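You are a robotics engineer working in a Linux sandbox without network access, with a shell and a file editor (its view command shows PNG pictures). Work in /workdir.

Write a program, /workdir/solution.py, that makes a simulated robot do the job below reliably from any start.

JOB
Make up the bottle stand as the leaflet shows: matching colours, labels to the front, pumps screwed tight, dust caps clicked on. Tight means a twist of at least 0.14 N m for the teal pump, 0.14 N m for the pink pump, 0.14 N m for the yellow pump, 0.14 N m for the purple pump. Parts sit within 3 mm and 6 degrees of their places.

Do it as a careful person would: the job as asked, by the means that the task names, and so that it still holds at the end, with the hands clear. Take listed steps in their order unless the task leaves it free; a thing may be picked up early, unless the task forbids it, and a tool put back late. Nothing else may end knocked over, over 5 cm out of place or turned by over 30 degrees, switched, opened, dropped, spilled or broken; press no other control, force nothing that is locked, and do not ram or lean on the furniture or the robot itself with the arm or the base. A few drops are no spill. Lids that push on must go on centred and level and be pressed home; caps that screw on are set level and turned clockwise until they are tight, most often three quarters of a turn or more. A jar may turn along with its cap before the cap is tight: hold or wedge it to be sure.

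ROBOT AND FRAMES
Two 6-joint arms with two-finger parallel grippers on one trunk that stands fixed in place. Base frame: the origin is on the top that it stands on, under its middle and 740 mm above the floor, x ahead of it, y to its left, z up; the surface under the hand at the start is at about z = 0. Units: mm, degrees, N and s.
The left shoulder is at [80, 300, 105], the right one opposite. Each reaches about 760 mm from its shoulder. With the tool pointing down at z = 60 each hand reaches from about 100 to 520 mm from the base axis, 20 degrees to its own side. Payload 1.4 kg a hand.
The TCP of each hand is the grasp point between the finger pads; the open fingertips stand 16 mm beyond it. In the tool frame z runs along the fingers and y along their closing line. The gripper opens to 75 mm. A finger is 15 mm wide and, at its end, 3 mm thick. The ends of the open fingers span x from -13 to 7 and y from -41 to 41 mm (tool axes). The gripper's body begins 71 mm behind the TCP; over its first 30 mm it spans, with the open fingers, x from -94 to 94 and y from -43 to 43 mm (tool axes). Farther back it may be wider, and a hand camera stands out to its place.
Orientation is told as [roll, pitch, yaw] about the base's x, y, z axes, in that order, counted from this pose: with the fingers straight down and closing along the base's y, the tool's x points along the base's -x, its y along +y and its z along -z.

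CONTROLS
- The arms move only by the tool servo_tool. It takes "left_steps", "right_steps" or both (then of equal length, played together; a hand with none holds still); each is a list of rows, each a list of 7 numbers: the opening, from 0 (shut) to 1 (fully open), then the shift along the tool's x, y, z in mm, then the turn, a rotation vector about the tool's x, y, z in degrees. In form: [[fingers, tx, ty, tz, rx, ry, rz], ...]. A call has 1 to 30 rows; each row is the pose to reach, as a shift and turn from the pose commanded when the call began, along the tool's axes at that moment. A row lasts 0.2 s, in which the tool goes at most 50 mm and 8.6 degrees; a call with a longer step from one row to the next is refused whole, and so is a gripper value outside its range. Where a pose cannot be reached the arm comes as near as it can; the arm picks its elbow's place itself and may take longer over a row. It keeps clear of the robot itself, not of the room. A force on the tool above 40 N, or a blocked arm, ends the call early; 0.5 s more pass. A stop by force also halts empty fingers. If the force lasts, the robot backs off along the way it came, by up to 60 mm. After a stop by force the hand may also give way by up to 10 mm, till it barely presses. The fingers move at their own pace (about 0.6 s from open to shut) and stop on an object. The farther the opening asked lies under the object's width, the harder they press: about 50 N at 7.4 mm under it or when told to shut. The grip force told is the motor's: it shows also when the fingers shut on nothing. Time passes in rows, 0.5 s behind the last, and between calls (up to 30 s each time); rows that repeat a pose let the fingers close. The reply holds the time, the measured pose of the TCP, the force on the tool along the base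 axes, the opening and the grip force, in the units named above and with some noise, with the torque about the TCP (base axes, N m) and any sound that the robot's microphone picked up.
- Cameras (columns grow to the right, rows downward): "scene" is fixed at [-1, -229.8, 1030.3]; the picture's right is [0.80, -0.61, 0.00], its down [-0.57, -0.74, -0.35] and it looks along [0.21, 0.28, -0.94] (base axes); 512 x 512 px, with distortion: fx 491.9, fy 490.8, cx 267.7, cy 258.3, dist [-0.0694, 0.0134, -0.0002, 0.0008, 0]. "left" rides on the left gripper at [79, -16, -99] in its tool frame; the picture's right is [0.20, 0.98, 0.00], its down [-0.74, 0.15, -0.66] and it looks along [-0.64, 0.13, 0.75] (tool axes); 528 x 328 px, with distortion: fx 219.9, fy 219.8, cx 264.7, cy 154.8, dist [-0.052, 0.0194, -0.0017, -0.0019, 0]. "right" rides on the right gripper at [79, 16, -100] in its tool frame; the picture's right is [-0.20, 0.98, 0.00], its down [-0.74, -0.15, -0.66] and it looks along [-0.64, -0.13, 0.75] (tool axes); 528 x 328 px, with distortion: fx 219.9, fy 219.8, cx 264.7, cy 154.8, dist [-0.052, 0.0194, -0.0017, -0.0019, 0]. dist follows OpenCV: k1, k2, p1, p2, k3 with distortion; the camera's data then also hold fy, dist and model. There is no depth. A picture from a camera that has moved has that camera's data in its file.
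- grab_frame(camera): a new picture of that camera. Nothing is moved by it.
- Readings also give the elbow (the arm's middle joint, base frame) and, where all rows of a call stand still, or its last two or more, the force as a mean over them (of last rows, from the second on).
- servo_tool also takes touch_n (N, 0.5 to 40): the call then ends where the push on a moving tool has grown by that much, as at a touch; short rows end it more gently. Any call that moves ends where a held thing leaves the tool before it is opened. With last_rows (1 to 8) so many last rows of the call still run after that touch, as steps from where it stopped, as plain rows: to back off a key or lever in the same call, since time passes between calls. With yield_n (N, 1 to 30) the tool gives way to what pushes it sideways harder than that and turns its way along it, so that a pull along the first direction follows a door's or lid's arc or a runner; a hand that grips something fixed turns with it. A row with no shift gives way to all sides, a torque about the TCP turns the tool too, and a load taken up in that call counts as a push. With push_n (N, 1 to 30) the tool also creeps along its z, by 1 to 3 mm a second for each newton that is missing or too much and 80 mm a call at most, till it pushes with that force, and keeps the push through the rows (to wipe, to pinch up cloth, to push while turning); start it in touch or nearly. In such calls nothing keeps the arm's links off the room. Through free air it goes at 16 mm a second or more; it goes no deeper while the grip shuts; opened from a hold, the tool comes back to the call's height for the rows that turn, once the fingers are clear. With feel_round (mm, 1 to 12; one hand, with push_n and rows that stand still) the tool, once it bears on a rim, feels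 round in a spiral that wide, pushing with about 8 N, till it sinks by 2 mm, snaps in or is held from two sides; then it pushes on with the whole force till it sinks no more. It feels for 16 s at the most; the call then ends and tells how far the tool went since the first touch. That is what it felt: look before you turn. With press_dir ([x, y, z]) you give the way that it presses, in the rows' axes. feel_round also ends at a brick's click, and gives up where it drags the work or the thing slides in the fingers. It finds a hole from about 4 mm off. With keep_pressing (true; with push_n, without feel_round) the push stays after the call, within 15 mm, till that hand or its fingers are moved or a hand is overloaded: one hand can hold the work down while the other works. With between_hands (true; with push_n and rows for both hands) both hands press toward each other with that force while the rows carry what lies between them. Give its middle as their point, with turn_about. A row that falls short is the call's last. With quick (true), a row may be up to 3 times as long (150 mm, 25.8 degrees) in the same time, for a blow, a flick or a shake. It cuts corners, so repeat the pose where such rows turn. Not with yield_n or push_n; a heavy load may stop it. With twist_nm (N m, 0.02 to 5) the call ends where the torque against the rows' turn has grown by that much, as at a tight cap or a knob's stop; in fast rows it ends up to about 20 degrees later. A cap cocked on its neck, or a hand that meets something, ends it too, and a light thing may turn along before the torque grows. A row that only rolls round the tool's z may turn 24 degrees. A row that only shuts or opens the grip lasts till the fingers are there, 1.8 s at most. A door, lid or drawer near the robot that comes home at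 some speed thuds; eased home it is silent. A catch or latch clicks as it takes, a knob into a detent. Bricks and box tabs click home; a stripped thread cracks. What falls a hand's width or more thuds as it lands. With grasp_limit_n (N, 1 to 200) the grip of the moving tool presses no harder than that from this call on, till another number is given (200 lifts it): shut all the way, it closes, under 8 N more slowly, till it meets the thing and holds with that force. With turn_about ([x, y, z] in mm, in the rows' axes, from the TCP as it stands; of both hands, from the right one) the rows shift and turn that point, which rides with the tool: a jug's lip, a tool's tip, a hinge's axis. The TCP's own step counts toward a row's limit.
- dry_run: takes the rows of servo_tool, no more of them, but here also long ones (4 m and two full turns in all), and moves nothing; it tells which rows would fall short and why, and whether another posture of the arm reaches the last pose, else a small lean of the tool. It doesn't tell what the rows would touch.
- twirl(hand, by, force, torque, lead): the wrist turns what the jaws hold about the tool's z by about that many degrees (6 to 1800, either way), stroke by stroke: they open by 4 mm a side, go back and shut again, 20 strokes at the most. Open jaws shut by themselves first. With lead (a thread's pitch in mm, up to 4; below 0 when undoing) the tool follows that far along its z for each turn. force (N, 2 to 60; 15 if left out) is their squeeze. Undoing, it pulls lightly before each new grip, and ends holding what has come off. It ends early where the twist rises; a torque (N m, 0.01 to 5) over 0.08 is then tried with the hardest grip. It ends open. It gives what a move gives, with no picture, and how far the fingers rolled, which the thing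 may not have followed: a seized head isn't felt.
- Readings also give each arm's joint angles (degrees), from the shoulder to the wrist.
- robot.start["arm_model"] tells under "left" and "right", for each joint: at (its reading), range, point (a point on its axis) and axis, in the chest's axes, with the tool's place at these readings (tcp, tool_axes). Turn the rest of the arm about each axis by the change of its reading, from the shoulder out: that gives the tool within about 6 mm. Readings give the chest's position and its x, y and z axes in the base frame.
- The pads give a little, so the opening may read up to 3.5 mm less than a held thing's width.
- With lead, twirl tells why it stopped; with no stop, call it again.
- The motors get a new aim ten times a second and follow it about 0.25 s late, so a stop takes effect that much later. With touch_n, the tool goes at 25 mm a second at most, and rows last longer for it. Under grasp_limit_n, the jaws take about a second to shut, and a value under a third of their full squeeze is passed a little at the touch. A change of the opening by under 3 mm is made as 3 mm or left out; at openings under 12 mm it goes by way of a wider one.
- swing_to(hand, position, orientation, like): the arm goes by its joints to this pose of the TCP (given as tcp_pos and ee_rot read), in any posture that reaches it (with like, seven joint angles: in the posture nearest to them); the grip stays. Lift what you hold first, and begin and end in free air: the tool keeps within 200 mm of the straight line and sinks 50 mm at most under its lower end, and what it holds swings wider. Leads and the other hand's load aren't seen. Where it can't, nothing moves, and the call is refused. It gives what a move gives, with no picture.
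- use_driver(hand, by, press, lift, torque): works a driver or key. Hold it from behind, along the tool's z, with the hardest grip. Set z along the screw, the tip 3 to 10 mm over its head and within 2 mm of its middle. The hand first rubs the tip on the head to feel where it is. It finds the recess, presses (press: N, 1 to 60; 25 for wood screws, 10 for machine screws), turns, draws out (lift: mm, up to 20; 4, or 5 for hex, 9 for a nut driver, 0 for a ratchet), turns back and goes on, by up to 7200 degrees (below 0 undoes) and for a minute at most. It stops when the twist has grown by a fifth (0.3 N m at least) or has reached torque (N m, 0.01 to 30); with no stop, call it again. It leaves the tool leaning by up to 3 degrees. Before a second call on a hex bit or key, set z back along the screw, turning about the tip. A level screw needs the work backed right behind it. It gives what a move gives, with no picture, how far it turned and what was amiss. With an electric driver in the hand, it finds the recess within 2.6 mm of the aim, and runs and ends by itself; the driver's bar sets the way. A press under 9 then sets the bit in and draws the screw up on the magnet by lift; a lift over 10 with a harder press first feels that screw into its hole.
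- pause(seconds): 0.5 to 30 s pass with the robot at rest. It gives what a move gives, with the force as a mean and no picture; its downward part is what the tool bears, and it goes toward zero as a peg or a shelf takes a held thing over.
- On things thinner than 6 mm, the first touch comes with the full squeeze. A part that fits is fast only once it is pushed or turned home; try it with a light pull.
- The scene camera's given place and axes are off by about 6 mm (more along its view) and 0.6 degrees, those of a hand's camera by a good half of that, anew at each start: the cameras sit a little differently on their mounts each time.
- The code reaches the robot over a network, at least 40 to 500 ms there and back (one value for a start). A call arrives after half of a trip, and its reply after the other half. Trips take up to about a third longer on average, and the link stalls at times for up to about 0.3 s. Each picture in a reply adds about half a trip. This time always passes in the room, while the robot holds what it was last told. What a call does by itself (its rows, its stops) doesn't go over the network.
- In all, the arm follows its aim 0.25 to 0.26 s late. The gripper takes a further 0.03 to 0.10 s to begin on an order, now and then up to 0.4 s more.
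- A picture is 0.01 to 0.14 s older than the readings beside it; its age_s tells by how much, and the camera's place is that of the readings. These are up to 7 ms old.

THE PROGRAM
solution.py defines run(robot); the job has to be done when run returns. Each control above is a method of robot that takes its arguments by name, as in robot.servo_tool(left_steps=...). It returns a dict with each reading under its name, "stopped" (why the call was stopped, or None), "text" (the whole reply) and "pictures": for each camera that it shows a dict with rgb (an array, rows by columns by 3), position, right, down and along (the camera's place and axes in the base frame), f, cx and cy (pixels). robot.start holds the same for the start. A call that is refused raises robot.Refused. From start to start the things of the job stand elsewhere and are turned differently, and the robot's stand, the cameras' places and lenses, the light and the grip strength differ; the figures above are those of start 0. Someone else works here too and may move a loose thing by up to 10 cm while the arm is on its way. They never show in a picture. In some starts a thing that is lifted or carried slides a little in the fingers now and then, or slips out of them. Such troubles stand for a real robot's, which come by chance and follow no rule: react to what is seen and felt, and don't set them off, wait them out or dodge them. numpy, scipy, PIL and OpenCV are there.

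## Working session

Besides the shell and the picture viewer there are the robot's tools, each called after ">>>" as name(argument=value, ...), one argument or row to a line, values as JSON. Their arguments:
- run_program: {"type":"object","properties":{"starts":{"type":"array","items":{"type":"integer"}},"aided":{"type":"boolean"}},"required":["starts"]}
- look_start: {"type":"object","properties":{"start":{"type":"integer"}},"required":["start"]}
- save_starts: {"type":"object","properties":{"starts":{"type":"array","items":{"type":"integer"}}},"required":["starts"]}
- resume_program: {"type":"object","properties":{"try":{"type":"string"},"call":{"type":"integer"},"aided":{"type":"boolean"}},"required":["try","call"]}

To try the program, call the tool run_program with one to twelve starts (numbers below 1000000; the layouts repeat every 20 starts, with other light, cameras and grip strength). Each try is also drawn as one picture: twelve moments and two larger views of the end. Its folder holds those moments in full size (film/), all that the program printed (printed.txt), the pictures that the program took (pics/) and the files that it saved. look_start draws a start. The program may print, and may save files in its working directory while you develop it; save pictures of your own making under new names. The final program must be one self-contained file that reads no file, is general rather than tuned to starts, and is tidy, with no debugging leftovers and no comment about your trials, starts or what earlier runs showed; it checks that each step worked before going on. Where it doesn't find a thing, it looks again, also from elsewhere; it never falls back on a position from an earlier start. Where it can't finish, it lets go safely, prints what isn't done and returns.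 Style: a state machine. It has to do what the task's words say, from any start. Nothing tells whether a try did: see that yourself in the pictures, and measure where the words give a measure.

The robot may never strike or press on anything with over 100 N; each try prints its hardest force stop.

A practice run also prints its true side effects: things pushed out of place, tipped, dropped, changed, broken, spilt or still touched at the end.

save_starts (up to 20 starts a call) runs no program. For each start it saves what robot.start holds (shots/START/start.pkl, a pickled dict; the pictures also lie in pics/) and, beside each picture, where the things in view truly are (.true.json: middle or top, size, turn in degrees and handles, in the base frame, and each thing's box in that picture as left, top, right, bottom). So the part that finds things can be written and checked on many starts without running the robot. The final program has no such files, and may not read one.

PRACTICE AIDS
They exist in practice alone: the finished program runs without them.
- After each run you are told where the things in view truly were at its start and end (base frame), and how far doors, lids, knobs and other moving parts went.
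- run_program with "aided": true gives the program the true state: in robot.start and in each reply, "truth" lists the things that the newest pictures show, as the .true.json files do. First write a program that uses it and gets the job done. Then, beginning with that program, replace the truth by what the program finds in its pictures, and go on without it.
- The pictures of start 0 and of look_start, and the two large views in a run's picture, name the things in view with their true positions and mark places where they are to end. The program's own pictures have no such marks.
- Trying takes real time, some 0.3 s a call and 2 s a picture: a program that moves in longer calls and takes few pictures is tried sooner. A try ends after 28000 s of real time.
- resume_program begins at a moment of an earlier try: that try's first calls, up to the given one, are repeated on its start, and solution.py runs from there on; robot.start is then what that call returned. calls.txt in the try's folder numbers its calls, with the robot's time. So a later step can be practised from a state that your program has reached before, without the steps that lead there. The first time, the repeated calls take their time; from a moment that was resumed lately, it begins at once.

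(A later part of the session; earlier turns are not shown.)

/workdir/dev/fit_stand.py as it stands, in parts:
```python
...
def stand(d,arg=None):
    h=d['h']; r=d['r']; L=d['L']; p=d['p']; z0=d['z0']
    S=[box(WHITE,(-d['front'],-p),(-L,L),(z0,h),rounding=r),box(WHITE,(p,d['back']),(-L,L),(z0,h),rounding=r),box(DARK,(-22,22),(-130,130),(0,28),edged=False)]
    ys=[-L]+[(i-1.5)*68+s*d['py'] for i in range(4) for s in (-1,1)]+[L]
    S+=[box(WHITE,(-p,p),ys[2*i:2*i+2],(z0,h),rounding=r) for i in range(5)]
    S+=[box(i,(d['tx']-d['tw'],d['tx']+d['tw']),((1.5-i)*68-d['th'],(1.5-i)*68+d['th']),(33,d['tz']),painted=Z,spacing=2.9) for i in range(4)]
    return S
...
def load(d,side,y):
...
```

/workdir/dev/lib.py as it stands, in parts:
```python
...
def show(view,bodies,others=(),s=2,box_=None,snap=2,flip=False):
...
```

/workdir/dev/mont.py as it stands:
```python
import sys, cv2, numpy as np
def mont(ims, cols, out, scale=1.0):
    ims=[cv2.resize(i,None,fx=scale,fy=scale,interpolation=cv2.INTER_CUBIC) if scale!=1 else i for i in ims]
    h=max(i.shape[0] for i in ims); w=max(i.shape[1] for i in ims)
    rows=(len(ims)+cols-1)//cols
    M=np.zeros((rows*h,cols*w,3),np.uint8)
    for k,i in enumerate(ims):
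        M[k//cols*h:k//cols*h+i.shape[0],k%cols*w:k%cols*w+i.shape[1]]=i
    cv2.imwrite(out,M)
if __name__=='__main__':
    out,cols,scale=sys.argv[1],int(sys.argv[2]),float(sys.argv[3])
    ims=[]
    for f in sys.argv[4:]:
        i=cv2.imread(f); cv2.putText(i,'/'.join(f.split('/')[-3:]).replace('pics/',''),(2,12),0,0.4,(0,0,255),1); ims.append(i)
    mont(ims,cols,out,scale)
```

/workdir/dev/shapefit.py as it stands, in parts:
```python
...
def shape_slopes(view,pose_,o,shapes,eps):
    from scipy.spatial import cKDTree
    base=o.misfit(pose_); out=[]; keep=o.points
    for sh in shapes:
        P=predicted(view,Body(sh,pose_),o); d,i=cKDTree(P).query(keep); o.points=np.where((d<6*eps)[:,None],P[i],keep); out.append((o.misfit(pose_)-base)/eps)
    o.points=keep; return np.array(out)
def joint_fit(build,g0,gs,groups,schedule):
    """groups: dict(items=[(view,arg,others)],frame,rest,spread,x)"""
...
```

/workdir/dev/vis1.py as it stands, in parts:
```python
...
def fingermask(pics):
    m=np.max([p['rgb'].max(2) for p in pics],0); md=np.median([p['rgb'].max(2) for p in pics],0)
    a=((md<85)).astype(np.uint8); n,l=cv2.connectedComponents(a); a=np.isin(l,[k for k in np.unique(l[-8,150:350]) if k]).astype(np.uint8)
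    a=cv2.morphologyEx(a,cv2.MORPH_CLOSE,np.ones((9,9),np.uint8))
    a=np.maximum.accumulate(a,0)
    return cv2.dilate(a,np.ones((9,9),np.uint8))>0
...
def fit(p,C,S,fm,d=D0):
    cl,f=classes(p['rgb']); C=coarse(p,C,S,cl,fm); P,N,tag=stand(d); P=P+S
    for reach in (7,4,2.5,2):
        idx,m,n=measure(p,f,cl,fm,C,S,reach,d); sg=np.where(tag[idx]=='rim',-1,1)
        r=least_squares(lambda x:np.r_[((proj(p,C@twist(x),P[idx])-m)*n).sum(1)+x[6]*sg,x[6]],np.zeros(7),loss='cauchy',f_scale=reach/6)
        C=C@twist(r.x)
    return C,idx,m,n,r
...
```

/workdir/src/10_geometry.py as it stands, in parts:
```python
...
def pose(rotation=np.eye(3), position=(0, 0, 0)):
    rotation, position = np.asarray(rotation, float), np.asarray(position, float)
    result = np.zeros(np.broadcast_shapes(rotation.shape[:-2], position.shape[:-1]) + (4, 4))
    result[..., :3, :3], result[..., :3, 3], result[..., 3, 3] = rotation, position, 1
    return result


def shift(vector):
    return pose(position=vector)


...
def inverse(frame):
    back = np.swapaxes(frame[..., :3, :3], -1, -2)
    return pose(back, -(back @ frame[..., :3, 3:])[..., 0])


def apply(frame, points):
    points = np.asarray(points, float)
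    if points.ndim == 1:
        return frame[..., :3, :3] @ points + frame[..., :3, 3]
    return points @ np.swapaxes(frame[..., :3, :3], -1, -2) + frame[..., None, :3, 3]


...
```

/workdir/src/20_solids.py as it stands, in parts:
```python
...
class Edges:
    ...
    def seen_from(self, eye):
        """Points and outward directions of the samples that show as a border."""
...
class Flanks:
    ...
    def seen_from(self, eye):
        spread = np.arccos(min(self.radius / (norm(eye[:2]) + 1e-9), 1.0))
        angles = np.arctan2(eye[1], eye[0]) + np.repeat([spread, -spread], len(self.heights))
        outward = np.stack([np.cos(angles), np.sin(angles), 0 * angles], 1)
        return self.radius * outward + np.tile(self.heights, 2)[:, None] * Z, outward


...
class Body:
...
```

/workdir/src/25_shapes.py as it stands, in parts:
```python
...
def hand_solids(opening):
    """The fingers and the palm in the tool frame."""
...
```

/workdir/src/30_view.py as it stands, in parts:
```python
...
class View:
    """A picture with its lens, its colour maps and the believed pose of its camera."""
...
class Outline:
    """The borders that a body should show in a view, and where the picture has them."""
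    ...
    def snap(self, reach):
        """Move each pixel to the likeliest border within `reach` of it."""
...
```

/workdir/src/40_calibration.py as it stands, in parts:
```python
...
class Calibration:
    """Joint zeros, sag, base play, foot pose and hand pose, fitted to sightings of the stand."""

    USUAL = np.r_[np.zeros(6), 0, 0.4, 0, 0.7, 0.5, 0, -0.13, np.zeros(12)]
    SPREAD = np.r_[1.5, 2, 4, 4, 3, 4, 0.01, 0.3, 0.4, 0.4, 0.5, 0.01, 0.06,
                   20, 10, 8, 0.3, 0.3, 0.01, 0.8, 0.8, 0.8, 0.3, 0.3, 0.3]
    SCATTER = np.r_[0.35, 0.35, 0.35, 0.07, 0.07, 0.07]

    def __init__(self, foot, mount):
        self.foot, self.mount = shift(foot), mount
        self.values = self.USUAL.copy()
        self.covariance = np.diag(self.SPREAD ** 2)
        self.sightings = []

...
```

```bash
cd /workdir && cat dev/lib.py dev/shapefit.py dev/fit_stand.py dev/base.py dev/e3.py
```

```text
import glob,pickle,sys,time,json
for _f in sorted(glob.glob('/workdir/src/[0-8]*.py')): exec(compile(open(_f).read(),_f,'exec'))
sys.path.insert(0,'/workdir/dev')
from mont import mont
np.set_printoptions(precision=2,suppress=True,linewidth=200)
def show(view,bodies,others=(),s=2,box_=None,snap=2,flip=False):
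    im=cv2.resize((view.image[...,::-1]*255).clip(0,255).astype(np.uint8),None,fx=s,fy=s,interpolation=cv2.INTER_CUBIC); allp=[]
    for b in bodies:
        o=Outline(view,b,[x for x in list(bodies)+list(others) if x is not b]); P=o.pixels.copy(); allp.append(P)
        if snap:
            o.snap(snap)
            for u in o.pixels[o.found]: cv2.circle(im,tuple(((u+.5)*s-.5).round().astype(int).tolist()),1,(0,255,0),-1)
        for u in P: cv2.circle(im,tuple(((u+.5)*s-.5).round().astype(int).tolist()),1,(0,0,255),-1)
    if box_ is not None:
        if np.ndim(box_)==0:
            P=np.vstack(allp); c=(P.mean(0) if len(P) else view.size/2); c=np.clip(c,box_,view.size-box_); box_=[c[0]-box_,c[1]-box_,c[0]+box_,c[1]+box_]
        x0,y0,x1,y1=(int(v*s) for v in box_); im=im[y0:y1,x0:x1]
    return im[::-1,::-1].copy() if flip else im
PAL={TEAL:(128,128,0),PINK:(160,120,255),YELLOW:(0,220,255),PURPLE:(200,50,130),WHITE:(255,255,255),GREY:(0,200,0),DARK:(50,50,50),WOOD:(30,80,150),TABLE:(200,120,60)}
def classimg(view):
    im=np.zeros(view.image.shape,np.uint8)
    for c in (TABLE,DARK,WHITE,GREY,WOOD,TEAL,PINK,YELLOW,PURPLE): im[view.colours[c]>127]=PAL[c]
    return im
from lib import *
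def reading(r,side): return pose(Rotation.from_euler('xyz',r[side+'_ee_rot'],degrees=True).as_matrix(),r[side+'_tcp_pos'])@DOWN
def predicted(view,body,o):
    """signed distance of measured pixels to the outline of another body"""
    eye=apply(inverse(body.pose),view.pose[:3,3])
    P=np.vstack([e.seen_from(eye)[0] for s in body.solids for e in s.edges]); return P
def shape_slopes(view,pose_,o,shapes,eps):
    from scipy.spatial import cKDTree
    base=o.misfit(pose_); out=[]; keep=o.points
    for sh in shapes:
        P=predicted(view,Body(sh,pose_),o); d,i=cKDTree(P).query(keep); o.points=np.where((d<6*eps)[:,None],P[i],keep); out.append((o.misfit(pose_)-base)/eps)
    o.points=keep; return np.array(out)
def joint_fit(build,g0,gs,groups,schedule):
    """groups: dict(items=[(view,arg,others)],frame,rest,spread,x)"""
    keys=list(g0); g=np.array([g0[k] for k in keys],float); ginit=g.copy(); gs=np.array([gs.get(k,gs['*']) for k in keys]); eps=1e-2
    nud=np.vstack([np.zeros(6),eps*np.eye(6)])
    for reach in schedule:
        cache={}
        def shapes(arg):
            if arg not in cache: cache[arg]=[build(dict(zip(keys,g+d)),arg) for d in np.vstack([0*g,eps*np.eye(len(g))])]
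            return cache[arg]
        H=np.diag(gs**-2.); b=-H@(g-ginit); st=[]; res=[]
        for G in groups:
            A=np.zeros((6+len(g),)*2); c=np.zeros(6+len(g)); A[:6,:6]=np.diag(np.maximum(G['spread'],1e-3)**-2.); c[:6]=-A[:6,:6]@G['x']
            Ps=G['frame']@from_vector(G['x']+nud)@G['rest']
            for view,arg,others in G['items']:
                sh=shapes(arg); o=Outline(view,Body(sh[0],Ps[0]),others)
                if len(o.points)<5: continue
                o.snap(reach); m=o.misfit(Ps); Jm=np.vstack([(m[1:]-m[0])/eps,shape_slopes(view,Ps[0],o,sh[1:],eps)])
                w=o.weights/(1+(m[0]/max(.4,reach*.25))**2)**1.5/.36; A+=(Jm*w)@Jm.T; c-=(Jm*w)@m[0]; res.append(m[0][o.found])
            Ai=np.linalg.inv(A[:6,:6]); H+=A[6:,6:]-A[6:,:6]@Ai@A[:6,6:]; b+=c[6:]-A[6:,:6]@Ai@c[:6]; st.append((Ai,A[:6,6:],c[:6]))
        dg=np.linalg.solve(H,b); g=g+dg
        for G,(Ai,B,c) in zip(groups,st): G['x']=G['x']+Ai@(c-B@dg); G['pose']=G['frame']@from_vector(G['x'])@G['rest']
        res=np.concatenate(res)
    print('n',len(res),'med',np.median(abs(res)).round(3),'in',np.mean(abs(res)<.7).round(3))
    print(' '.join(f'{k}={v:.2f}({s:.2f})' for k,v,s in zip(keys,g,np.sqrt(np.diag(np.linalg.inv(H))))))
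    return dict(zip(keys,g))
from shapefit import *
import vis1
def stand(d,arg=None):
    h=d['h']; r=d['r']; L=d['L']; p=d['p']; z0=d['z0']
    S=[box(WHITE,(-d['front'],-p),(-L,L),(z0,h),rounding=r),box(WHITE,(p,d['back']),(-L,L),(z0,h),rounding=r),box(DARK,(-22,22),(-130,130),(0,28),edged=False)]
    ys=[-L]+[(i-1.5)*68+s*d['py'] for i in range(4) for s in (-1,1)]+[L]
    S+=[box(WHITE,(-p,p),ys[2*i:2*i+2],(z0,h),rounding=r) for i in range(5)]
    S+=[box(i,(d['tx']-d['tw'],d['tx']+d['tw']),((1.5-i)*68-d['th'],(1.5-i)*68+d['th']),(33,d['tz']),painted=Z,spacing=2.9) for i in range(4)]
    return S
g0=dict(h=34,r=1.5,L=140.5,p=21,py=21,z0=0.5,front=60,back=45.7,tx=-41.7,tw=10,th=20,tz=34.2)
def load(d,side,y):
    start,log=pickle.load(open(d+'/log.pkl','rb')); it=[]; foot=np.array([60,300 if side=='left' else -300,0.]); slack=0; qo=None; ro=None
    for k,sd,G,r in log:
        if k=='go':
            T=reading(r,side); q=arm_joints(shift(-foot)@T); 
            if qo is not None: slack=float(np.clip(slack+(q[0]-qo[0])/.15,-1,1))
            qo=q; last=r
        elif side in r['pictures']: it.append(dict(p=r['pictures'][side],T=T,q=q,slack=slack,o=last[side+'_opening']))
    Xg=inverse(it[0]['T'])@View(it[0]['p']).pose; vs=[View(i['p']) for i in it[:3]]
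    for v in vs: v.pose=Xg
    f=fit_body(Body(hand_solids(75),np.eye(4)),vs,[],[3.5]*3+[.35]*3,(20,12,6,3,2),Xg)
    return it,inverse(f.pose)@Xg,foot
if __name__=='__main__':
    groups=[];arms=[]
    for d,y in (('003_start0',50),('003_start5',0),('003_start12',0),('003_start9',300),('004_start20',50)):
        for side in ('left','right'):
            if (y,side)==(300,'right'): continue
            it,mount,foot=load('/workdir/runs/'+d,side,y); it=it[:22]; fm=vis1.fingermask([i['p'] for i in it]); S=np.array([320,y,0.]); mine=[]
            for i in it:
                v=View(i['p']); v.pose=vis1.fit(i['p'],v.pose,S,fm)[0]; v.robot_parts=[Body(hand_solids(75),v.pose@inverse(mount))]
                mine.append(dict(items=[(v,0,[])],frame=v.pose,rest=inverse(v.pose)@shift(S),spread=np.array([20]*3+[5]*3),x=np.zeros(6),S=S,i=i))
            groups+=mine; arms.append((d,side,mount,foot,mine))
    d=joint_fit(stand,g0,{'*':2,'h':.001,'tz':.05},groups,[3,2,2,2])
    for name,side,mount,foot,mine in arms:
      for tl in (1,.01):
        cal=Calibration(foot,mount); cal.SPREAD[16:18]=tl; Cs=[]
        for G in mine:
            v=G['items'][0][0]; f=fit_body(Body(stand(d),G['pose']),[v],[],[20]*3+[5]*3,(2,),v.pose); C=shift(G['S'])@inverse(f.pose)@v.pose; Cs.append(C); cal.learn(G['i']['q'],G['i']['slack'],C,f.information)
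        E=[]
        for G,C in zip(mine,Cs):
            M=cal.tool(G['i']['q'],G['i']['slack'])@mount; S=shift(G['S']+[0,0,80]); E.append(to_vector(inverse(S)@M@inverse(C)@S))
        print(name,side,np.sqrt(np.mean(np.square(E),0)),cal.values)
    mont([show(G['items'][0][0],[Body(stand(d),G['pose'])],box_=(0,0,528,200)) for G in groups[25::40]],2,'/workdir/tmp/a.png')
import numpy as np, cv2, pickle, time
from scipy.spatial.transform import Rotation
np.set_printoptions(precision=2,suppress=True,linewidth=200)
DOWN=np.diag([-1.,1.,-1.])
def rot(v): return cv2.Rodrigues(np.radians(np.asarray(v,float)))[0]
def rotvec(R): return np.degrees(Rotation.from_matrix(R).as_rotvec())
def pose(R=None,p=(0,0,0)):
    T=np.eye(4)
    if R is not None: T[:3,:3]=R
    T[:3,3]=p
    return T
def inv(T): return pose(T[:3,:3].T,-T[:3,:3].T@T[:3,3])
def from_rpy(a): return Rotation.from_euler('xyz',a,degrees=True).as_matrix()@DOWN
def to_rpy(R): return Rotation.from_matrix(R@DOWN).as_euler('xyz',degrees=True)
def tool(p,yaw=0,lean=0): return pose(rot([0,0,yaw])@rot([0,-lean,0])@DOWN,p)
J=[0,1,3,4,5,6]
class Kin:
    def __init__(s,m,chest=(0,0,105)):
        s.q0=np.array(m['at'])[J]; s.lim=np.array(m['range'])[J]
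        s.pt=np.array(m['point'])[J]+chest; s.ax=np.array(m['axis'])[J]; s.ax/=np.linalg.norm(s.ax,axis=1)[:,None]
        s.T0=pose(Rotation.from_matrix(np.array(m['tool_axes']).T).as_matrix(),np.array(m['tcp'])+chest)
    def chain(s,q):
        T=np.eye(4); P=[];A=[]
        for i in range(6):
            P.append(T[:3,:3]@s.pt[i]+T[:3,3]); A.append(T[:3,:3]@s.ax[i])
            R=rot(s.ax[i]*(q[i]-s.q0[i])); T=T@pose(R,s.pt[i]-R@s.pt[i])
        return T@s.T0,np.array(P),np.array(A)
    def fk(s,q): return s.chain(q)[0]
    def jac(s,q):
        T,P,A=s.chain(q); return T,np.vstack([np.cross(A,T[:3,3]-P).T*np.pi/180,A.T])
    def ik(s,G,q):
        q=np.array(q,float); W=np.array([1,1,1,4,4,4.])
        for it in range(60):
            T,Jm=s.jac(q); e=np.r_[G[:3,3]-T[:3,3],rotvec(G[:3,:3]@T[:3,:3].T)]*W
            if np.abs(e).max()<0.02: break
            Jm=Jm*W[:,None]; d=np.linalg.solve(Jm.T@Jm+0.05*np.eye(6),Jm.T@e)
            q=np.clip(q+d*min(1,15/np.abs(d).max()),s.lim[:,0],s.lim[:,1])
        return q,np.abs(e).max()
class Arm:
    def __init__(s,robot,side,log):
        s.robot=robot; s.side=side; s.log=log; s.kin=Kin(robot.start['arm_model'][side]); s.take(robot.start); s.cmd=s.T.copy(); s.grip=1.0
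    def take(s,r):
        s.r=r; s.T=pose(from_rpy(r[s.side+'_ee_rot']),r[s.side+'_tcp_pos']); s.q=np.array(r[s.side+'_joint angles'])[J]
    def rows(s,G,mm=30,deg=7,hold=2):
        D=inv(s.cmd)@G; v=rotvec(D[:3,:3]); n=int(max(1,np.ceil(np.linalg.norm(D[:3,3])/mm),np.ceil(np.linalg.norm(v)/deg)))
        return [[s.grip,*(D[:3,3]*min(1,k/n)).tolist(),*(v*min(1,k/n)).tolist()] for k in range(1,n+1+hold)]
    def go(s,G,mm=30,deg=7,hold=2,**kw):
        r=s.robot.servo_tool(**{s.side+'_steps':s.rows(G,mm,deg,hold)},**kw); s.cmd=G.copy(); s.take(r)
        s.log.append(('go',s.side,G.copy(),r)); return r
    def snap(s,cam=None):
        r=s.robot.grab_frame(camera=cam or s.side); s.log.append(('snap',s.side,s.cmd.copy(),r)); return r
    def goq(s,q,mm=40,deg=7.5,hold=2):
        q0,_=s.kin.ik(s.cmd,s.q)
        for n in range(1,80):
            Ts=[s.kin.fk(q0+(q-q0)*k/n) for k in range(n+1)]
            Ds=[inv(a)@b for a,b in zip(Ts,Ts[1:])]
            if max(np.linalg.norm(D[:3,3]) for D in Ds)<mm and max(np.linalg.norm(rotvec(D[:3,:3])) for D in Ds)<deg: break
        Ts=Ts[1:]+[Ts[-1]]*hold
        for i in range(0,len(Ts),30):
            Ds=[inv(s.cmd)@T for T in Ts[i:i+30]]
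            r=s.robot.servo_tool(**{s.side+'_steps':[[s.grip,*D[:3,3].tolist(),*rotvec(D[:3,:3]).tolist()] for D in Ds]})
            s.cmd=Ts[i:i+30][-1].copy(); s.take(r); s.log.append(('go',s.side,s.cmd.copy(),r))
        return r
def campose(p): 
    return pose(Rotation.from_matrix(np.array([p['right'],p['down'],p['along']]).T).as_matrix(),p['position'])
def proj(p,C,P):
    X=(np.asarray(P,float)-C[:3,3])@C[:3,:3]; z=np.maximum(X[...,2],1e-3); x=X[...,0]/z; y=X[...,1]/z
    k1,k2,p1,p2,k3=p['dist']; r2=np.minimum(x*x+y*y,4); g=1+r2*(k1+r2*(k2+r2*k3))
    return np.stack([p['f']*(x*g+2*p1*x*y+p2*(r2+2*x*x))+p['cx'],p['fy']*(y*g+p1*(r2+2*y*y)+2*p2*x*y)+p['cy']],-1)
def run(robot):
    log=[]; L=Arm(robot,'left',log); R=Arm(robot,'right',log)
    tr=robot.start['truth']; S=[t for t in tr if t['name']=='bottle stand'][0]['centre']; H=[t for t in tr if t['name']=='pump holder'][0]['centre']
    pts=np.array([[S[0]+a,S[1]+b,34] for a in (-50,-25,0,25,50) for b in np.linspace(-135,135,10)])
    rng=np.random.default_rng(1)
    park=np.array([-20,-25,110,75,90,0.])
    for A in (L,R):
        G=A.cmd.copy(); G[2,3]+=35; G[:3,:3]=G[:3,:3]@rot([0,-8,0]); A.go(G); A.goq(park)
    L.snap('scene')
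    for A in (L,R):
        p=robot.start['pictures'][A.side]; X=inv(A.kin.T0)@campose(p)
        qs=[]
        for it in range(20000):
            q=rng.uniform([-50,-60,50,30,55,-110],[80,50,150,85,125,110]); T=A.kin.fk(q)
            if not (150<T[2,3]<230) or T[0,3]<170 or T[0,3]>430 or T[2,2]>-0.8: continue
            if np.hypot(T[0,3]-60,abs(T[1,3])-300)<150: continue
            uv=proj(p,T@X,pts); ok=(uv[:,0]>5)&(uv[:,0]<523)&(uv[:,1]>5)&((uv[:,1]<125)|((abs(uv[:,0]-264)<50)&(uv[:,1]<240)))
            if ok.mean()>0.68: qs.append(q)
            if len(qs)==22: break
        cur=A.q; order=[]
        while qs:
            k=int(np.argmin([np.abs(q-cur).sum() for q in qs])); cur=qs.pop(k); order.append(cur)
        print(A.side,len(order))
        for q in order:
            if A.goq(q)['stopped']: print(A.r['stopped'])
            A.snap()
        q=np.array([30,10,88,70,90,10.]); A.goq(q)
        print('settle',A.q-q)
        for k in range(2):
            A.take(robot.pause(seconds=1.5)); print('pause',A.q-q)
        for d in list(np.arange(1,7)*.2)+list(1.2-np.arange(1,13)*.2)+[0,0.1,0.2,0.3,0.2,0.1,0,-.1]:
            A.goq(q+d,hold=0); print('%.1f'%d,A.q-q,A.r['time_s'],A.r[A.side+'_ft_force'])
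        if A is L: ps=[([256,238,125],y,l) for y,l in((0,0),(-60,0),(-110,0),(50,0),(0,15))]+[([230,238,120],0,15)]+[([363,287,125],y,l) for y,l in((0,0),(-60,0),(-100,0),(50,0),(100,0),(0,20))]
        else: ps=[([279,-226,160],y,l) for y,l in((0,0),(60,0),(110,5),(90,20),(-60,0),(-85,15))]+[([269,-420,160],-40,0)]+[([269,-420,65],y,l) for y,l in((-40,0),(-20,20),(-80,0),(10,0))]+[([269,-408,30],-30,0),([269,-408,22],-30,20),([269,-420,160],-40,0)]
        for p_,y,l in ps:
            A.goq(A.kin.ik(tool(p_,y,l),A.q)[0]); A.snap()
        A.goq(park)
        for g in (0.5,0.3,0.0):
            A.grip=g; A.go(A.cmd,hold=4); A.snap()
        A.grip=1.0
        A.goq(park)
    L.goq(L.kin.ik(tool([250,110,230],-90,55),L.q)[0])
    for y,l in ((0,10),(45,10),(90,10),(135,10)):
        R.goq(R.kin.ik(tool([250,-90,170],y,l),R.q)[0]); L.snap()
    pickle.dump((robot.start,log),open('log.pkl','wb'))
```

```bash
cd /workdir/dev && cat > t2.py <<'E'
from fit_stand import *
it,mount,foot=load('/workdir/runs/004_start20','left',50)
fm=vis1.fingermask([i['p'] for i in it[:22]]); S=np.array([320,50,0.])
i=it[3]; v=View(i['p']); v.pose=vis1.fit(i['p'],v.pose,S,fm)[0]; v.robot_parts=[Body(hand_solids(75),v.pose@inverse(mount))]
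b=Body(stand(g0),shift(S))
o=Outline(v,b,[]); print(np.unique(o.colours,return_counts=True))
eye=apply(inverse(b.pose),v.pose[:3,3])
for s in b.solids[-4:]: print(s.colour,[len(e.seen_from(eye)[0]) for e in s.edges])
cv2.imwrite('/workdir/tmp/a.png',show(v,[b],s=3))
E
python t2.py
```

```text
(array([0, 1, 2, 3, 4]), array([ 42,  42,  42,  42, 284]))
0 [42]
1 [42]
2 [42]
3 [42]
```

View /workdir/tmp/a.png

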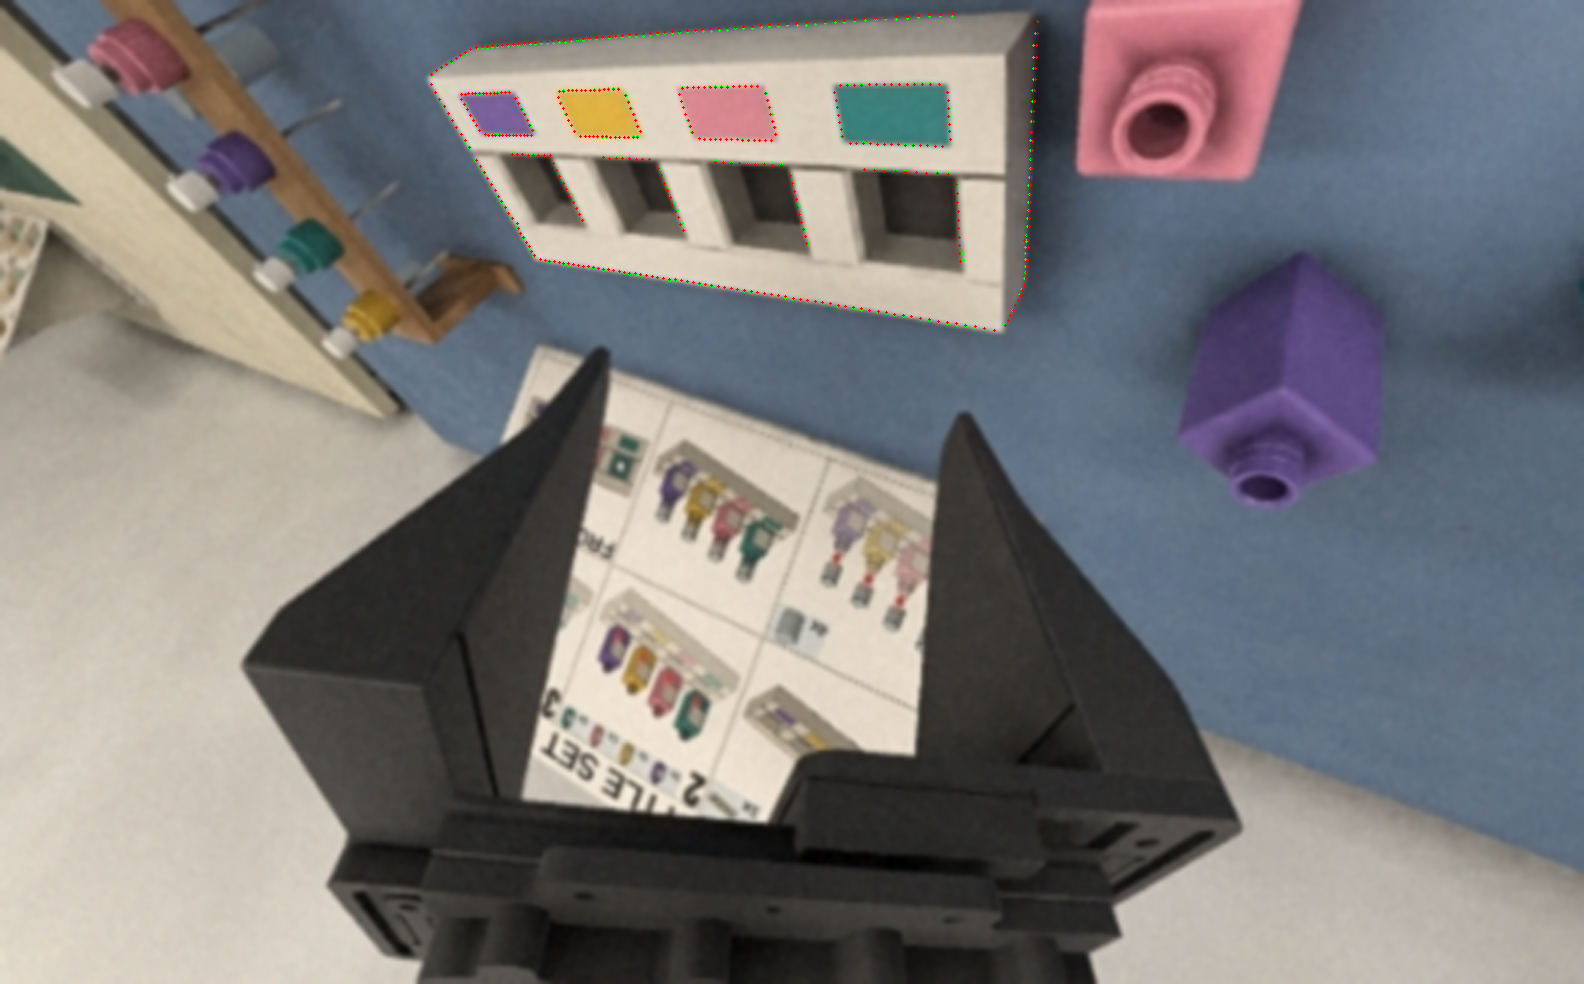

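```bash
cd /workdir/dev && cat >> t2.py <<'E'
o.snap(2); print([(c,o.found[o.colours==c].mean(),o.weights[o.colours==c].mean()) for c in range(5)])
g=dict(g0); g['tx']+=.01
print(abs(shape_slopes(v,b.pose,o,[stand(g)],.01)).sum())
for r in (1.5,2,3,3.3):
    g=dict(g0,r=r); o=Outline(v,Body(stand(g),b.pose),[]); print(r,np.unique(o.colours,return_counts=True))
E
python t2.py; time python fit_stand.py
```

```text
(array([0, 1, 2, 3, 4]), array([ 42,  42,  42,  42, 284]))
0 [42]
1 [42]
2 [42]
3 [42]
[(0, np.float64(1.0), np.float32(1.0)), (1, np.float64(1.0), np.float32(1.0)), (2, np.float64(1.0), np.float32(1.0)), (3, np.float64(1.0), np.float32(1.0)), (4, np.float64(0.9894366197183099), np.float32(0.9894366))]
112.56208598027514
1.5 (array([0, 1, 2, 3, 4]), array([ 42,  42,  42,  42, 284]))
2 (array([0, 1, 2, 3, 4]), array([ 42,  42,  42,  42, 284]))
3 (array([0, 1, 2, 3, 4]), array([ 42,  42,  42,  42, 287]))
3.3 (array([0, 1, 2, 3, 4]), array([ 42,  42,  42,  42, 289]))
n 46772 med 0.095 in 0.968
h=34.00(0.00) r=3.27(0.11) L=141.00(0.03) p=21.22(0.03) py=21.29(0.03) z0=0.86(0.11) front=60.62(0.04) back=46.09(0.04) tx=-41.70(2.00) tw=10.00(2.00) th=20.00(2.00) tz=34.20(0.05)
003_start0 left [0.69 0.65 0.81 0.2  0.42 0.16] [  1.01  -0.31  -1.1   -5.78  -2.85  -0.32   0.     0.02   0.24   0.18   1.47   0.    -0.09 -23.65   3.38   6.7    0.44   0.53   0.     0.29   0.03  -0.2   -0.04   0.17  -0.  ]
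003_start0 left [0.66 0.75 0.95 0.25 0.43 0.17] [  0.93   0.05  -0.84  -5.86  -2.76  -0.28   0.     0.04   0.21   0.35   2.04   0.    -0.09 -22.52   2.55   6.22   0.     0.     0.     0.03  -0.12   0.37  -0.08   0.26   0.01]
003_start0 right [0.52 0.55 0.48 0.16 0.31 0.12] [-0.67  0.35 -1.56  2.37  0.96 -3.27  0.    0.03  0.29  0.21  1.62  0.   -0.14 10.27 -2.05  3.14  0.04  0.38 -0.    0.98  0.26 -0.8   0.1  -0.02 -0.01]
003_start0 right [0.52 0.53 0.62 0.15 0.36 0.13] [-0.59  0.36 -1.25  2.41  1.06 -3.39  0.    0.03  0.25  0.16  1.83  0.   -0.14 11.61 -2.49  2.26  0.    0.   -0.    0.82  0.15 -0.69  0.05  0.02  0.  ]
003_start5 left [0.52 0.45 1.   0.14 0.82 0.11] [ 0.19  0.82 -0.81  0.93  0.44 -2.97  0.    0.03  0.18  0.28  1.26  0.   -0.15  5.48 -3.06  3.83 -0.   -0.26  0.    0.9   0.13 -0.39 -0.03  0.07  0.  ]
003_start5 left [0.52 0.41 1.07 0.16 0.87 0.11] [ 0.21  0.77 -1.17  0.98  0.49 -3.    0.    0.03  0.23  0.25  1.06  0.   -0.15  4.85 -3.19  4.13  0.   -0.    0.    0.96  0.06 -0.57 -0.05  0.05  0.01]
003_start5 right [0.48 0.74 0.47 0.14 0.4  0.12] [ 0.07  0.69 -2.02  1.5  -0.37  2.91  0.    0.02  0.27  0.19  1.24  0.   -0.12  3.78  1.61  3.11 -0.16  0.32  0.    0.93  0.06 -0.64  0.07 -0.13 -0.02]
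003_start5 right [0.47 0.82 0.44 0.15 0.43 0.12] [ 0.12  0.81 -1.89  1.47 -0.35  2.86  0.    0.03  0.26  0.2   1.55  0.   -0.13  4.66  1.76  2.75 -0.    0.    0.    0.76  0.04 -0.3   0.05 -0.08 -0.02]
003_start12 left [0.6  0.81 1.25 0.23 0.97 0.16] [ 0.1   0.2  -0.9   3.97  0.53  1.79  0.    0.02  0.15  0.41  1.31  0.   -0.14 16.01  1.31  1.83  0.26  0.64  0.    0.7   0.01 -0.66  0.11  0.05 -0.01]
003_start12 left [0.64 0.99 1.3  0.27 0.95 0.16] [ 0.01  0.49 -0.34  3.92  0.48  1.89  0.    0.02  0.07  0.53  1.9   0.   -0.14 17.67  1.08  0.99  0.    0.    0.    0.44  0.01  0.01  0.11  0.14 -0.01]
003_start12 right [0.47 0.55 0.49 0.14 0.39 0.11] [ 0.24  0.15 -1.11  1.43 -1.66  1.31  0.    0.03  0.21  0.29  1.2   0.   -0.13  5.18  3.35  3.96  0.    0.6   0.    0.86  0.17 -0.63  0.21 -0.19 -0.03]
003_start12 right [0.57 0.72 0.57 0.14 0.52 0.13] [ 0.31  0.22 -0.6   1.43 -1.52  1.18  0.    0.04  0.14  0.22  1.54  0.   -0.13  6.94  2.81  2.97  0.    0.01  0.    0.58  0.04 -0.31  0.13 -0.13 -0.01]
003_start9 left [0.41 0.35 0.73 0.25 0.4  0.18] [ 0.01  0.86 -1.57  2.62  0.43 -2.91  0.    0.03  0.25  0.2   1.29  0.   -0.12 11.09 -3.21 -0.99 -0.09 -0.51  0.    0.45  0.13 -0.91  0.09  0.23  0.  ]
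003_start9 left [0.43 0.45 0.76 0.26 0.4  0.2 ] [ 0.03  0.55 -0.97  2.45  0.39 -2.9   0.    0.03  0.17  0.2   0.6   0.   -0.12 10.25 -2.98 -0.11 -0.   -0.    0.    0.6   0.05 -1.68  0.07  0.12  0.01]
004_start20 left [0.66 0.61 0.8  0.24 0.42 0.14] [  1.13  -0.06  -0.97  -5.85  -2.88  -0.3    0.     0.01   0.19   0.18   1.32   0.    -0.1  -24.69   3.44   7.28   0.48   0.48   0.     0.66   0.12  -0.19  -0.16   0.11  -0.01]
004_start20 left [0.63 0.75 0.91 0.31 0.45 0.14] [  1.06   0.29  -0.92  -5.86  -2.8   -0.27   0.     0.03   0.19   0.35   1.92   0.    -0.1  -23.64   2.52   6.59   0.     0.     0.     0.39  -0.06   0.46  -0.22   0.21   0.01]
004_start20 right [0.53 0.45 0.48 0.18 0.32 0.12] [-0.66  0.34 -1.43  2.33  0.96 -3.25  0.    0.03  0.27  0.23  1.6   0.   -0.12 10.4  -2.    2.72  0.05  0.3  -0.    1.02  0.23 -0.9   0.11 -0.13 -0.01]
004_start20 right [0.52 0.47 0.55 0.17 0.34 0.13] [-0.6   0.35 -1.26  2.39  1.03 -3.35  0.    0.03  0.24  0.18  1.77  0.   -0.13 11.45 -2.37  1.96  0.    0.   -0.    0.9   0.14 -0.83  0.06 -0.11  0.  ]
real	0m51.004s
user	0m49.779s
sys	0m2.354s
```

```bash
cd /workdir/dev && cat > t3.py <<'E'
from fit_stand import *
it,mount,foot=load('/workdir/runs/004_start20','left',50)
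fm=vis1.fingermask([i['p'] for i in it[:22]]); S=np.array([320,50,0.]); mine=[]
for i in it[:6]:
    v=View(i['p']); v.pose=vis1.fit(i['p'],v.pose,S,fm)[0]; v.robot_parts=[Body(hand_solids(75),v.pose@inverse(mount))]
    mine.append(dict(items=[(v,0,[])],frame=v.pose,rest=inverse(v.pose)@shift(S),spread=np.array([20]*3+[5]*3),x=np.zeros(6),S=S,i=i))
d=g0
for k in range(3):
    d=joint_fit(stand,d,{'*':2,'h':.001,'tz':.05},mine,[3])
    o=Outline(v,Body(stand(d),mine[-1]['pose']),[]); print(np.unique(o.colours,return_counts=True))
E
python t3.py
```

```text
n 2542 med 0.254 in 0.93
h=34.00(0.00) r=1.76(0.34) L=140.70(0.11) p=21.10(0.40) py=21.18(0.10) z0=1.56(0.36) front=59.74(0.45) back=46.74(0.45) tx=-41.64(0.41) tw=10.10(0.04) th=20.09(0.05) tz=34.19(0.05)
(array([0, 1, 2, 4]), array([ 42,  42,  42, 221]))
n 2551 med 0.084 in 0.973
h=34.00(0.00) r=1.86(0.33) L=140.67(0.10) p=20.78(0.38) py=21.25(0.10) z0=1.57(0.33) front=59.46(0.43) back=47.12(0.43) tx=-41.24(0.39) tw=10.08(0.04) th=20.10(0.05) tz=34.18(0.05)
(array([0, 1, 2, 4]), array([ 42,  42,  42, 221]))
n 2557 med 0.082 in 0.972
h=34.00(0.00) r=1.83(0.33) L=140.67(0.10) p=20.37(0.37) py=21.26(0.10) z0=1.56(0.33) front=59.04(0.42) back=47.51(0.42) tx=-40.85(0.38) tw=10.09(0.04) th=20.11(0.05) tz=34.16(0.05)
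(array([0, 1, 2, 4]), array([ 42,  42,  42, 216]))
```

```bash
cd /workdir/dev && python - <<'E'
import re
s=open('fit_stand.py').read()
s=s.replace("(-d['front'],-p)","(-d['back']-15,-p)").replace("front=60,","").replace("'tz':.05}","'tz':.0001}").replace("for tl in (1,.01)","for tl in (.4,)").replace("cal=Calibration(foot,mount); cal.SPREAD[16:18]=tl","cal=Calibration(foot,mount)")
open('fit_stand.py','w').write(s)
s=open('../src/40_calibration.py').read()
s=s.replace("USUAL = np.r_[np.zeros(6), 0, 0.4, 0, 0.7, 0.5, 0, -0.13, np.zeros(12)]","USUAL = np.r_[0, 0.3, -1.2, 0, 0, 0, 0, 0.03, 0.22, 0.25, 1.3, 0, -0.13, np.zeros(6),\n                  0.7, 0.1, -0.6, 0, 0, 0]")
s=s.replace("0.01, 0.3, 0.4, 0.4, 0.5, 0.01, 0.06,","0.01, 0.05, 0.15, 0.2, 0.4, 0.01, 0.04,").replace("20, 10, 8, 0.3, 0.3, 0.01, 0.8, 0.8, 0.8","20, 10, 8, 0.5, 0.5, 0.01, 0.5, 0.5, 0.5")
open('../src/40_calibration.py','w').write(s)
E
python fit_stand.py; grep -h -A12 '"bottle stand"' ../shots/0/pics/*scene.true.json | tr -d ' \n' | head -c 1500
```

```text
n 74335 med 0.103 in 0.977
h=34.00(0.00) r=2.15(0.05) L=140.79(0.02) p=21.33(0.02) py=21.27(0.02) z0=2.02(0.05) back=45.68(0.02) tx=-42.05(0.02) tw=9.96(0.01) th=20.02(0.01) tz=34.20(0.00)
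003_start0 left [0.64 0.61 0.69 0.18 0.29 0.12] [  1.    -0.46  -1.1   -5.72  -2.85  -0.3    0.     0.03   0.25   0.15   1.62   0.    -0.1  -23.19   2.95   4.82   0.43   0.18   0.     0.28   0.04  -0.47  -0.05   0.16   0.02]
003_start0 right [0.45 0.44 0.44 0.15 0.18 0.11] [-0.64  0.21 -1.37  2.38  0.99 -3.29  0.    0.04  0.28  0.15  1.72  0.   -0.14 10.83 -1.78  1.11  0.02 -0.16 -0.    0.9   0.22 -0.78  0.1  -0.03 -0.02]
003_start5 left [0.39 0.43 0.87 0.15 0.55 0.09] [ 0.18  0.67 -0.74  0.98  0.41 -2.97  0.    0.03  0.19  0.19  1.43  0.   -0.15  6.02 -3.45  1.9   0.01 -0.7   0.    0.82  0.13 -0.51 -0.03  0.07  0.01]
003_start5 right [0.43 0.68 0.44 0.12 0.27 0.09] [ 0.08  0.48 -1.99  1.62 -0.32  2.94  0.    0.03  0.28  0.11  1.47  0.   -0.13  4.61  2.07  0.45 -0.16 -0.23  0.    0.81  0.03 -0.61  0.06 -0.13  0.  ]
003_start12 left [0.35 0.68 1.09 0.23 0.52 0.12] [ 0.1   0.01 -1.04  4.12  0.5   1.79  0.    0.03  0.19  0.28  1.54  0.   -0.13 16.82  0.7  -1.01  0.26  0.07  0.    0.68  0.07 -0.78  0.13  0.02 -0.  ]
003_start12 right [0.39 0.64 0.49 0.11 0.27 0.09] [ 0.27 -0.04 -1.26  1.6  -1.62  1.3   0.    0.04  0.24  0.18  1.43  0.   -0.13  6.06  3.73  1.    0.01  0.03  0.    0.73  0.14 -0.64  0.19 -0.18 -0.02]
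003_start9 left [0.38 0.29 0.62 0.21 0.28 0.12] [ 0.04  0.75 -1.29  2.54  0.41 -2.92  0.    0.03  0.22  0.22  1.41  0.   -0.12 11.35 -3.27 -2.28 -0.09 -0.94  0.    0.54  0.1  -0.86  0.07  0.18  0.02]
004_start20 left [0.55 0.44 0.73 0.23 0.31 0.12] [  1.1   -0.22  -0.85  -5.87  -2.88  -0.27   0.     0.02   0.2    0.18   1.48   0.    -0.1  -23.96   3.01   5.15   0.45   0.02   0.     0.61   0.09  -0.46  -0.18   0.11   0.01]
004_start20 right [0.44 0.47 0.45 0.15 0.21 0.1 ] [-0.63  0.21 -1.33  2.37  0.98 -3.28  0.    0.04  0.27  0.16  1.72  0.   -0.12 11.02 -1.72  0.79  0.04 -0.2  -0.    0.88  0.2  -0.86  0.1  -0.13 -0.01]
{"time_s":0.0,"things":[{"name":"tealrefillbottle","centre":[330.0,377.0,43.0],"size":[40.0,40.0,86.0],"yaw":-25.0,"tilt":0,"foot_top_z":[0.0,86.0],"box":[211,124,232,155]},{"name":"pinkrefillbottle","centre":[256.0,238.0,43.0],"size":[40.0,40.0,86.0],"yaw":-88.0,"tilt":0,"foot_top_z":[0.0,86.0],"box":[217,179,242,214]},{"name":"yellowrefillbottle","centre":[190.0,383.0,43.0],"size":[40.0,40.0,86.0],"yaw":-96.0,"tilt":0,"foot_top_z":[0.0,86.0],"box":[163,150,184,184]},{"name":"purplerefillbottle","centre":[363.0,287.0,43.0],"size":[40.0,40.0,86.0],"yaw":54.0,"tilt":0,"foot_top_z":[0.0,86.0],"box":[246,142,263,173]},{"name":"tealpump","centre":[334.0,-226.0,69.0],"size":[27.0,27.0,109.0],"yaw":-90.0,"tilt":0,"foot_top_z":[14.0,123.0],"box":[391,323,408,339]},{"name":"pinkpump","centre":[224.0,-226.0,69.0],"size":[27.0,27.0,109.0],"yaw":-90.0,"tilt":0,"foot_top_z":[14.0,123.0],"box":[348,358,364,374]},{"name":"dustcap","centre":[170.0,-368.0,17.0],"size":[28.0,28.0,33.0],"yaw":100.0,"tilt":0,"foot_top_z":[0.0,33.0],"box":[368,439,385,454]},{"name":"yellowpump","centre":[389.0,-226.0,69.0],"size":[27.0,27.0,109.0],"yaw":-90.0,"tilt":0,"foot_top_z":[14.0,123.0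],"box":[411,306,429,323]},{"name":"dustcap","centre":[430.0,-325.0,17.0],"size":[28.0,28.0,33.0],"yaw":-112.0,"tilt":0,"foot_top_z":[0.0,33.0]},{"name":"purplepump","centre":[279.0,-226.0,69.0],"size":[27.0,27.0,109.0],"yaw":-90.0,"tilt":0,"foot_top_z":[14.0,123.0],"box":[370,341,386,357]},{"name":"dustcap","centre":[269.0,
```

```bash
cd /workdir/dev && cat vis1.py
```

```text
import sys; sys.path.insert(0,'/workdir/dev')
from base import *
from mont import mont
import json
from scipy.optimize import least_squares
def classes(rgb):
    f=cv2.GaussianBlur(rgb.astype(np.float32)/255,(0,0),0.8)
    h,s,v=cv2.split(cv2.cvtColor(f,cv2.COLOR_RGB2HSV))
    tab=(h>198)&(h<235)&(s>0.2)&(v>0.2)
    t=np.median(v[tab])
    return dict(teal=(h>150)&(h<195)&(s>0.35),pink=((h>320)|(h<10))&(s>0.17)&(v>t*.7),yellow=(h>36)&(h<62)&(s>0.45),purple=(h>245)&(h<300)&(s>0.25)&(v>.25),
        white=(s<0.25)&(v>t*1.1),dark=(v<t*0.85)&~tab,table=tab),f
def bil(im,uv):
    sh=uv.shape[:-1]; u=uv.reshape(-1,2).astype(np.float32); n=len(u); w=1000; pad=(-n)%w
    u=np.vstack([u,np.zeros((pad,2),np.float32)]).reshape(-1,w,2)
    o=cv2.remap(im,u,None,cv2.INTER_LINEAR,borderMode=cv2.BORDER_CONSTANT)
    return o.reshape(n+pad,*im.shape[2:])[:n].reshape(sh+im.shape[2:])
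def rect(cx,cy,w,h,z,step=4,trim=2.5):
    P=[];N=[]
    for n,a,b in (((1,0),w/2,h/2),((-1,0),w/2,h/2),((0,1),h/2,w/2),((0,-1),h/2,w/2)):
        n=np.array(n+(0,),float); t=np.array([-n[1],n[0],0]); k=max(2,int(round(b/5)*10/step))
        s=np.linspace(-b+trim,b-trim,k)
        P.append(np.array([cx,cy,z])+n*a+s[:,None]*t); N.append(np.tile(n,(k,1)))
    return np.vstack(P),np.vstack(N)
COL=['teal','pink','yellow','purple']
D0=dict(pitch=68,pw=42,ph=42,tx=-41.7,tw=20,th=40,back=45.7,front=59.9,L=280.5,zp=32.5,zt=34)
def stand(d=D0):
    out=[]
    for i,c in enumerate(COL):
        y=(1.5-i)*d['pitch']
        out.append(rect(0,y,d['pw'],d['ph'],d['zp'])+('pocket',)); out.append(rect(d['tx'],y,d['tw'],d['th'],d['zt'])+(c,))
    out.append(rect((d['back']-d['front'])/2,0,d['back']+d['front'],d['L'],34)+('rim',))
    return np.vstack([o[0] for o in out]),np.vstack([o[1] for o in out]),np.concatenate([[o[2]]*len(o[0]) for o in out])
def stand_area():
    x,y=np.meshgrid(np.arange(-57,62,6.),np.arange(-153,154,6.)); x=x.ravel();y=y.ravel()
    c=np.array(['white']*len(x),dtype=object); c[(x>45)|(abs(y)>140)]='table'
    for i,k in enumerate(COL):
        yy=abs(y-(1.5-i)*68); c[(abs(x)<21)&(yy<21)]='dark'; c[(abs(x+43)<10)&(yy<20)]=k
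    return np.c_[x,y,0*x+34],c
def fingermask(pics):
    m=np.max([p['rgb'].max(2) for p in pics],0); md=np.median([p['rgb'].max(2) for p in pics],0)
    a=((md<85)).astype(np.uint8); n,l=cv2.connectedComponents(a); a=np.isin(l,[k for k in np.unique(l[-8,150:350]) if k]).astype(np.uint8)
    a=cv2.morphologyEx(a,cv2.MORPH_CLOSE,np.ones((9,9),np.uint8))
    a=np.maximum.accumulate(a,0)
    return cv2.dilate(a,np.ones((9,9),np.uint8))>0
def coarse(p,C,S,cl,fm):
    P,c=stand_area(); P=P+S; best=(-1e9,None)
    maps={k:cv2.GaussianBlur(((v*1.0-0.3)*~fm).astype(np.float32),(0,0),2) for k,v in cl.items()}
    cur=np.zeros(3)
    for step,n in ((2,4),(0.7,2)):
        g=np.arange(-n,n+1)*step; cand=cur+np.array([[a,b,e] for a in g for b in g for e in g])
        uv=np.array([proj(p,C@pose(rot(v)),P) for v in cand])
        sc=sum(bil(maps[k],uv[:,c==k]).sum(1)*(3 if k in COL else 1) for k in maps)
        cur=cand[sc.argmax()]
    return C@pose(rot(cur))
def measure(p,f,cl,fm,C,S,reach,d=D0):
    P,N,tag=stand(d); P=P+S; T=np.cross([0,0,1],N)
    uv=proj(p,C,P); t=proj(p,C,P+T*.1)-uv; t/=np.linalg.norm(t,axis=1)[:,None]+1e-9; n=np.c_[t[:,1],-t[:,0]]
    n*=np.sign(((proj(p,C,P+N*.1)-uv)*n).sum(1))[:,None]
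    facing=((C[:3,3]-P)*N).sum(1)
    ok=np.where(tag=='rim',facing<-10,np.where(tag=='pocket',facing>10,True))
    s=np.arange(-reach-2,reach+2.1,0.5); q=uv[:,None]+s[None,:,None]*n[:,None]
    I=bil(f,q); valid=bil((~fm).astype(np.float32),q)>0.99
    dI=I[:,4:]-I[:,:-4]; g=np.linalg.norm(dI,axis=2)*(np.sign(dI.sum(2))*np.where(tag=='rim',-1,1)[:,None]>0)*valid[:,4:]*valid[:,:-4]; s=s[2:-2]
    k=(g*np.exp(-.5*(s/reach)**2)).argmax(1); i=np.arange(len(k))
    k=np.clip(k,2,len(s)-3); k=k+np.stack([g[i,k-1],g[i,k],g[i,k+1]]).argmax(0)-1
    a,b,c=g[i,k-1],g[i,k],g[i,k+1]; off=s[k]+0.25*np.clip((a-c)/(a-2*b+c-1e-9),-1,1)
    ok&=(b>0.08)&(a>0)&(c>0)&valid[:,valid.shape[1]//2]&((P-C[:3,3])@C[:3,2]>20)
    return np.nonzero(ok)[0],(uv+off[:,None]*n)[ok],n[ok]
def twist(x): return pose(rot(x[3:6]),x[:3])
def fit(p,C,S,fm,d=D0):
    cl,f=classes(p['rgb']); C=coarse(p,C,S,cl,fm); P,N,tag=stand(d); P=P+S
    for reach in (7,4,2.5,2):
        idx,m,n=measure(p,f,cl,fm,C,S,reach,d); sg=np.where(tag[idx]=='rim',-1,1)
        r=least_squares(lambda x:np.r_[((proj(p,C@twist(x),P[idx])-m)*n).sum(1)+x[6]*sg,x[6]],np.zeros(7),loss='cauchy',f_scale=reach/6)
        C=C@twist(r.x)
    return C,idx,m,n,r
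def draw(p,C,S,m=None,d=D0,s=2):
    im=cv2.resize(p['rgb'][...,::-1],None,fx=s,fy=s,interpolation=cv2.INTER_CUBIC)
    for u in proj(p,C,stand(d)[0]+S): cv2.circle(im,tuple(np.clip((u+.5)*s-.5,-99,3000).round().astype(int).tolist()),1,(0,0,255),-1)
    if m is not None:
        for u in m: cv2.circle(im,tuple(((u+.5)*s-.5).round().astype(int).tolist()),1,(0,255,0),-1)
    return im
```

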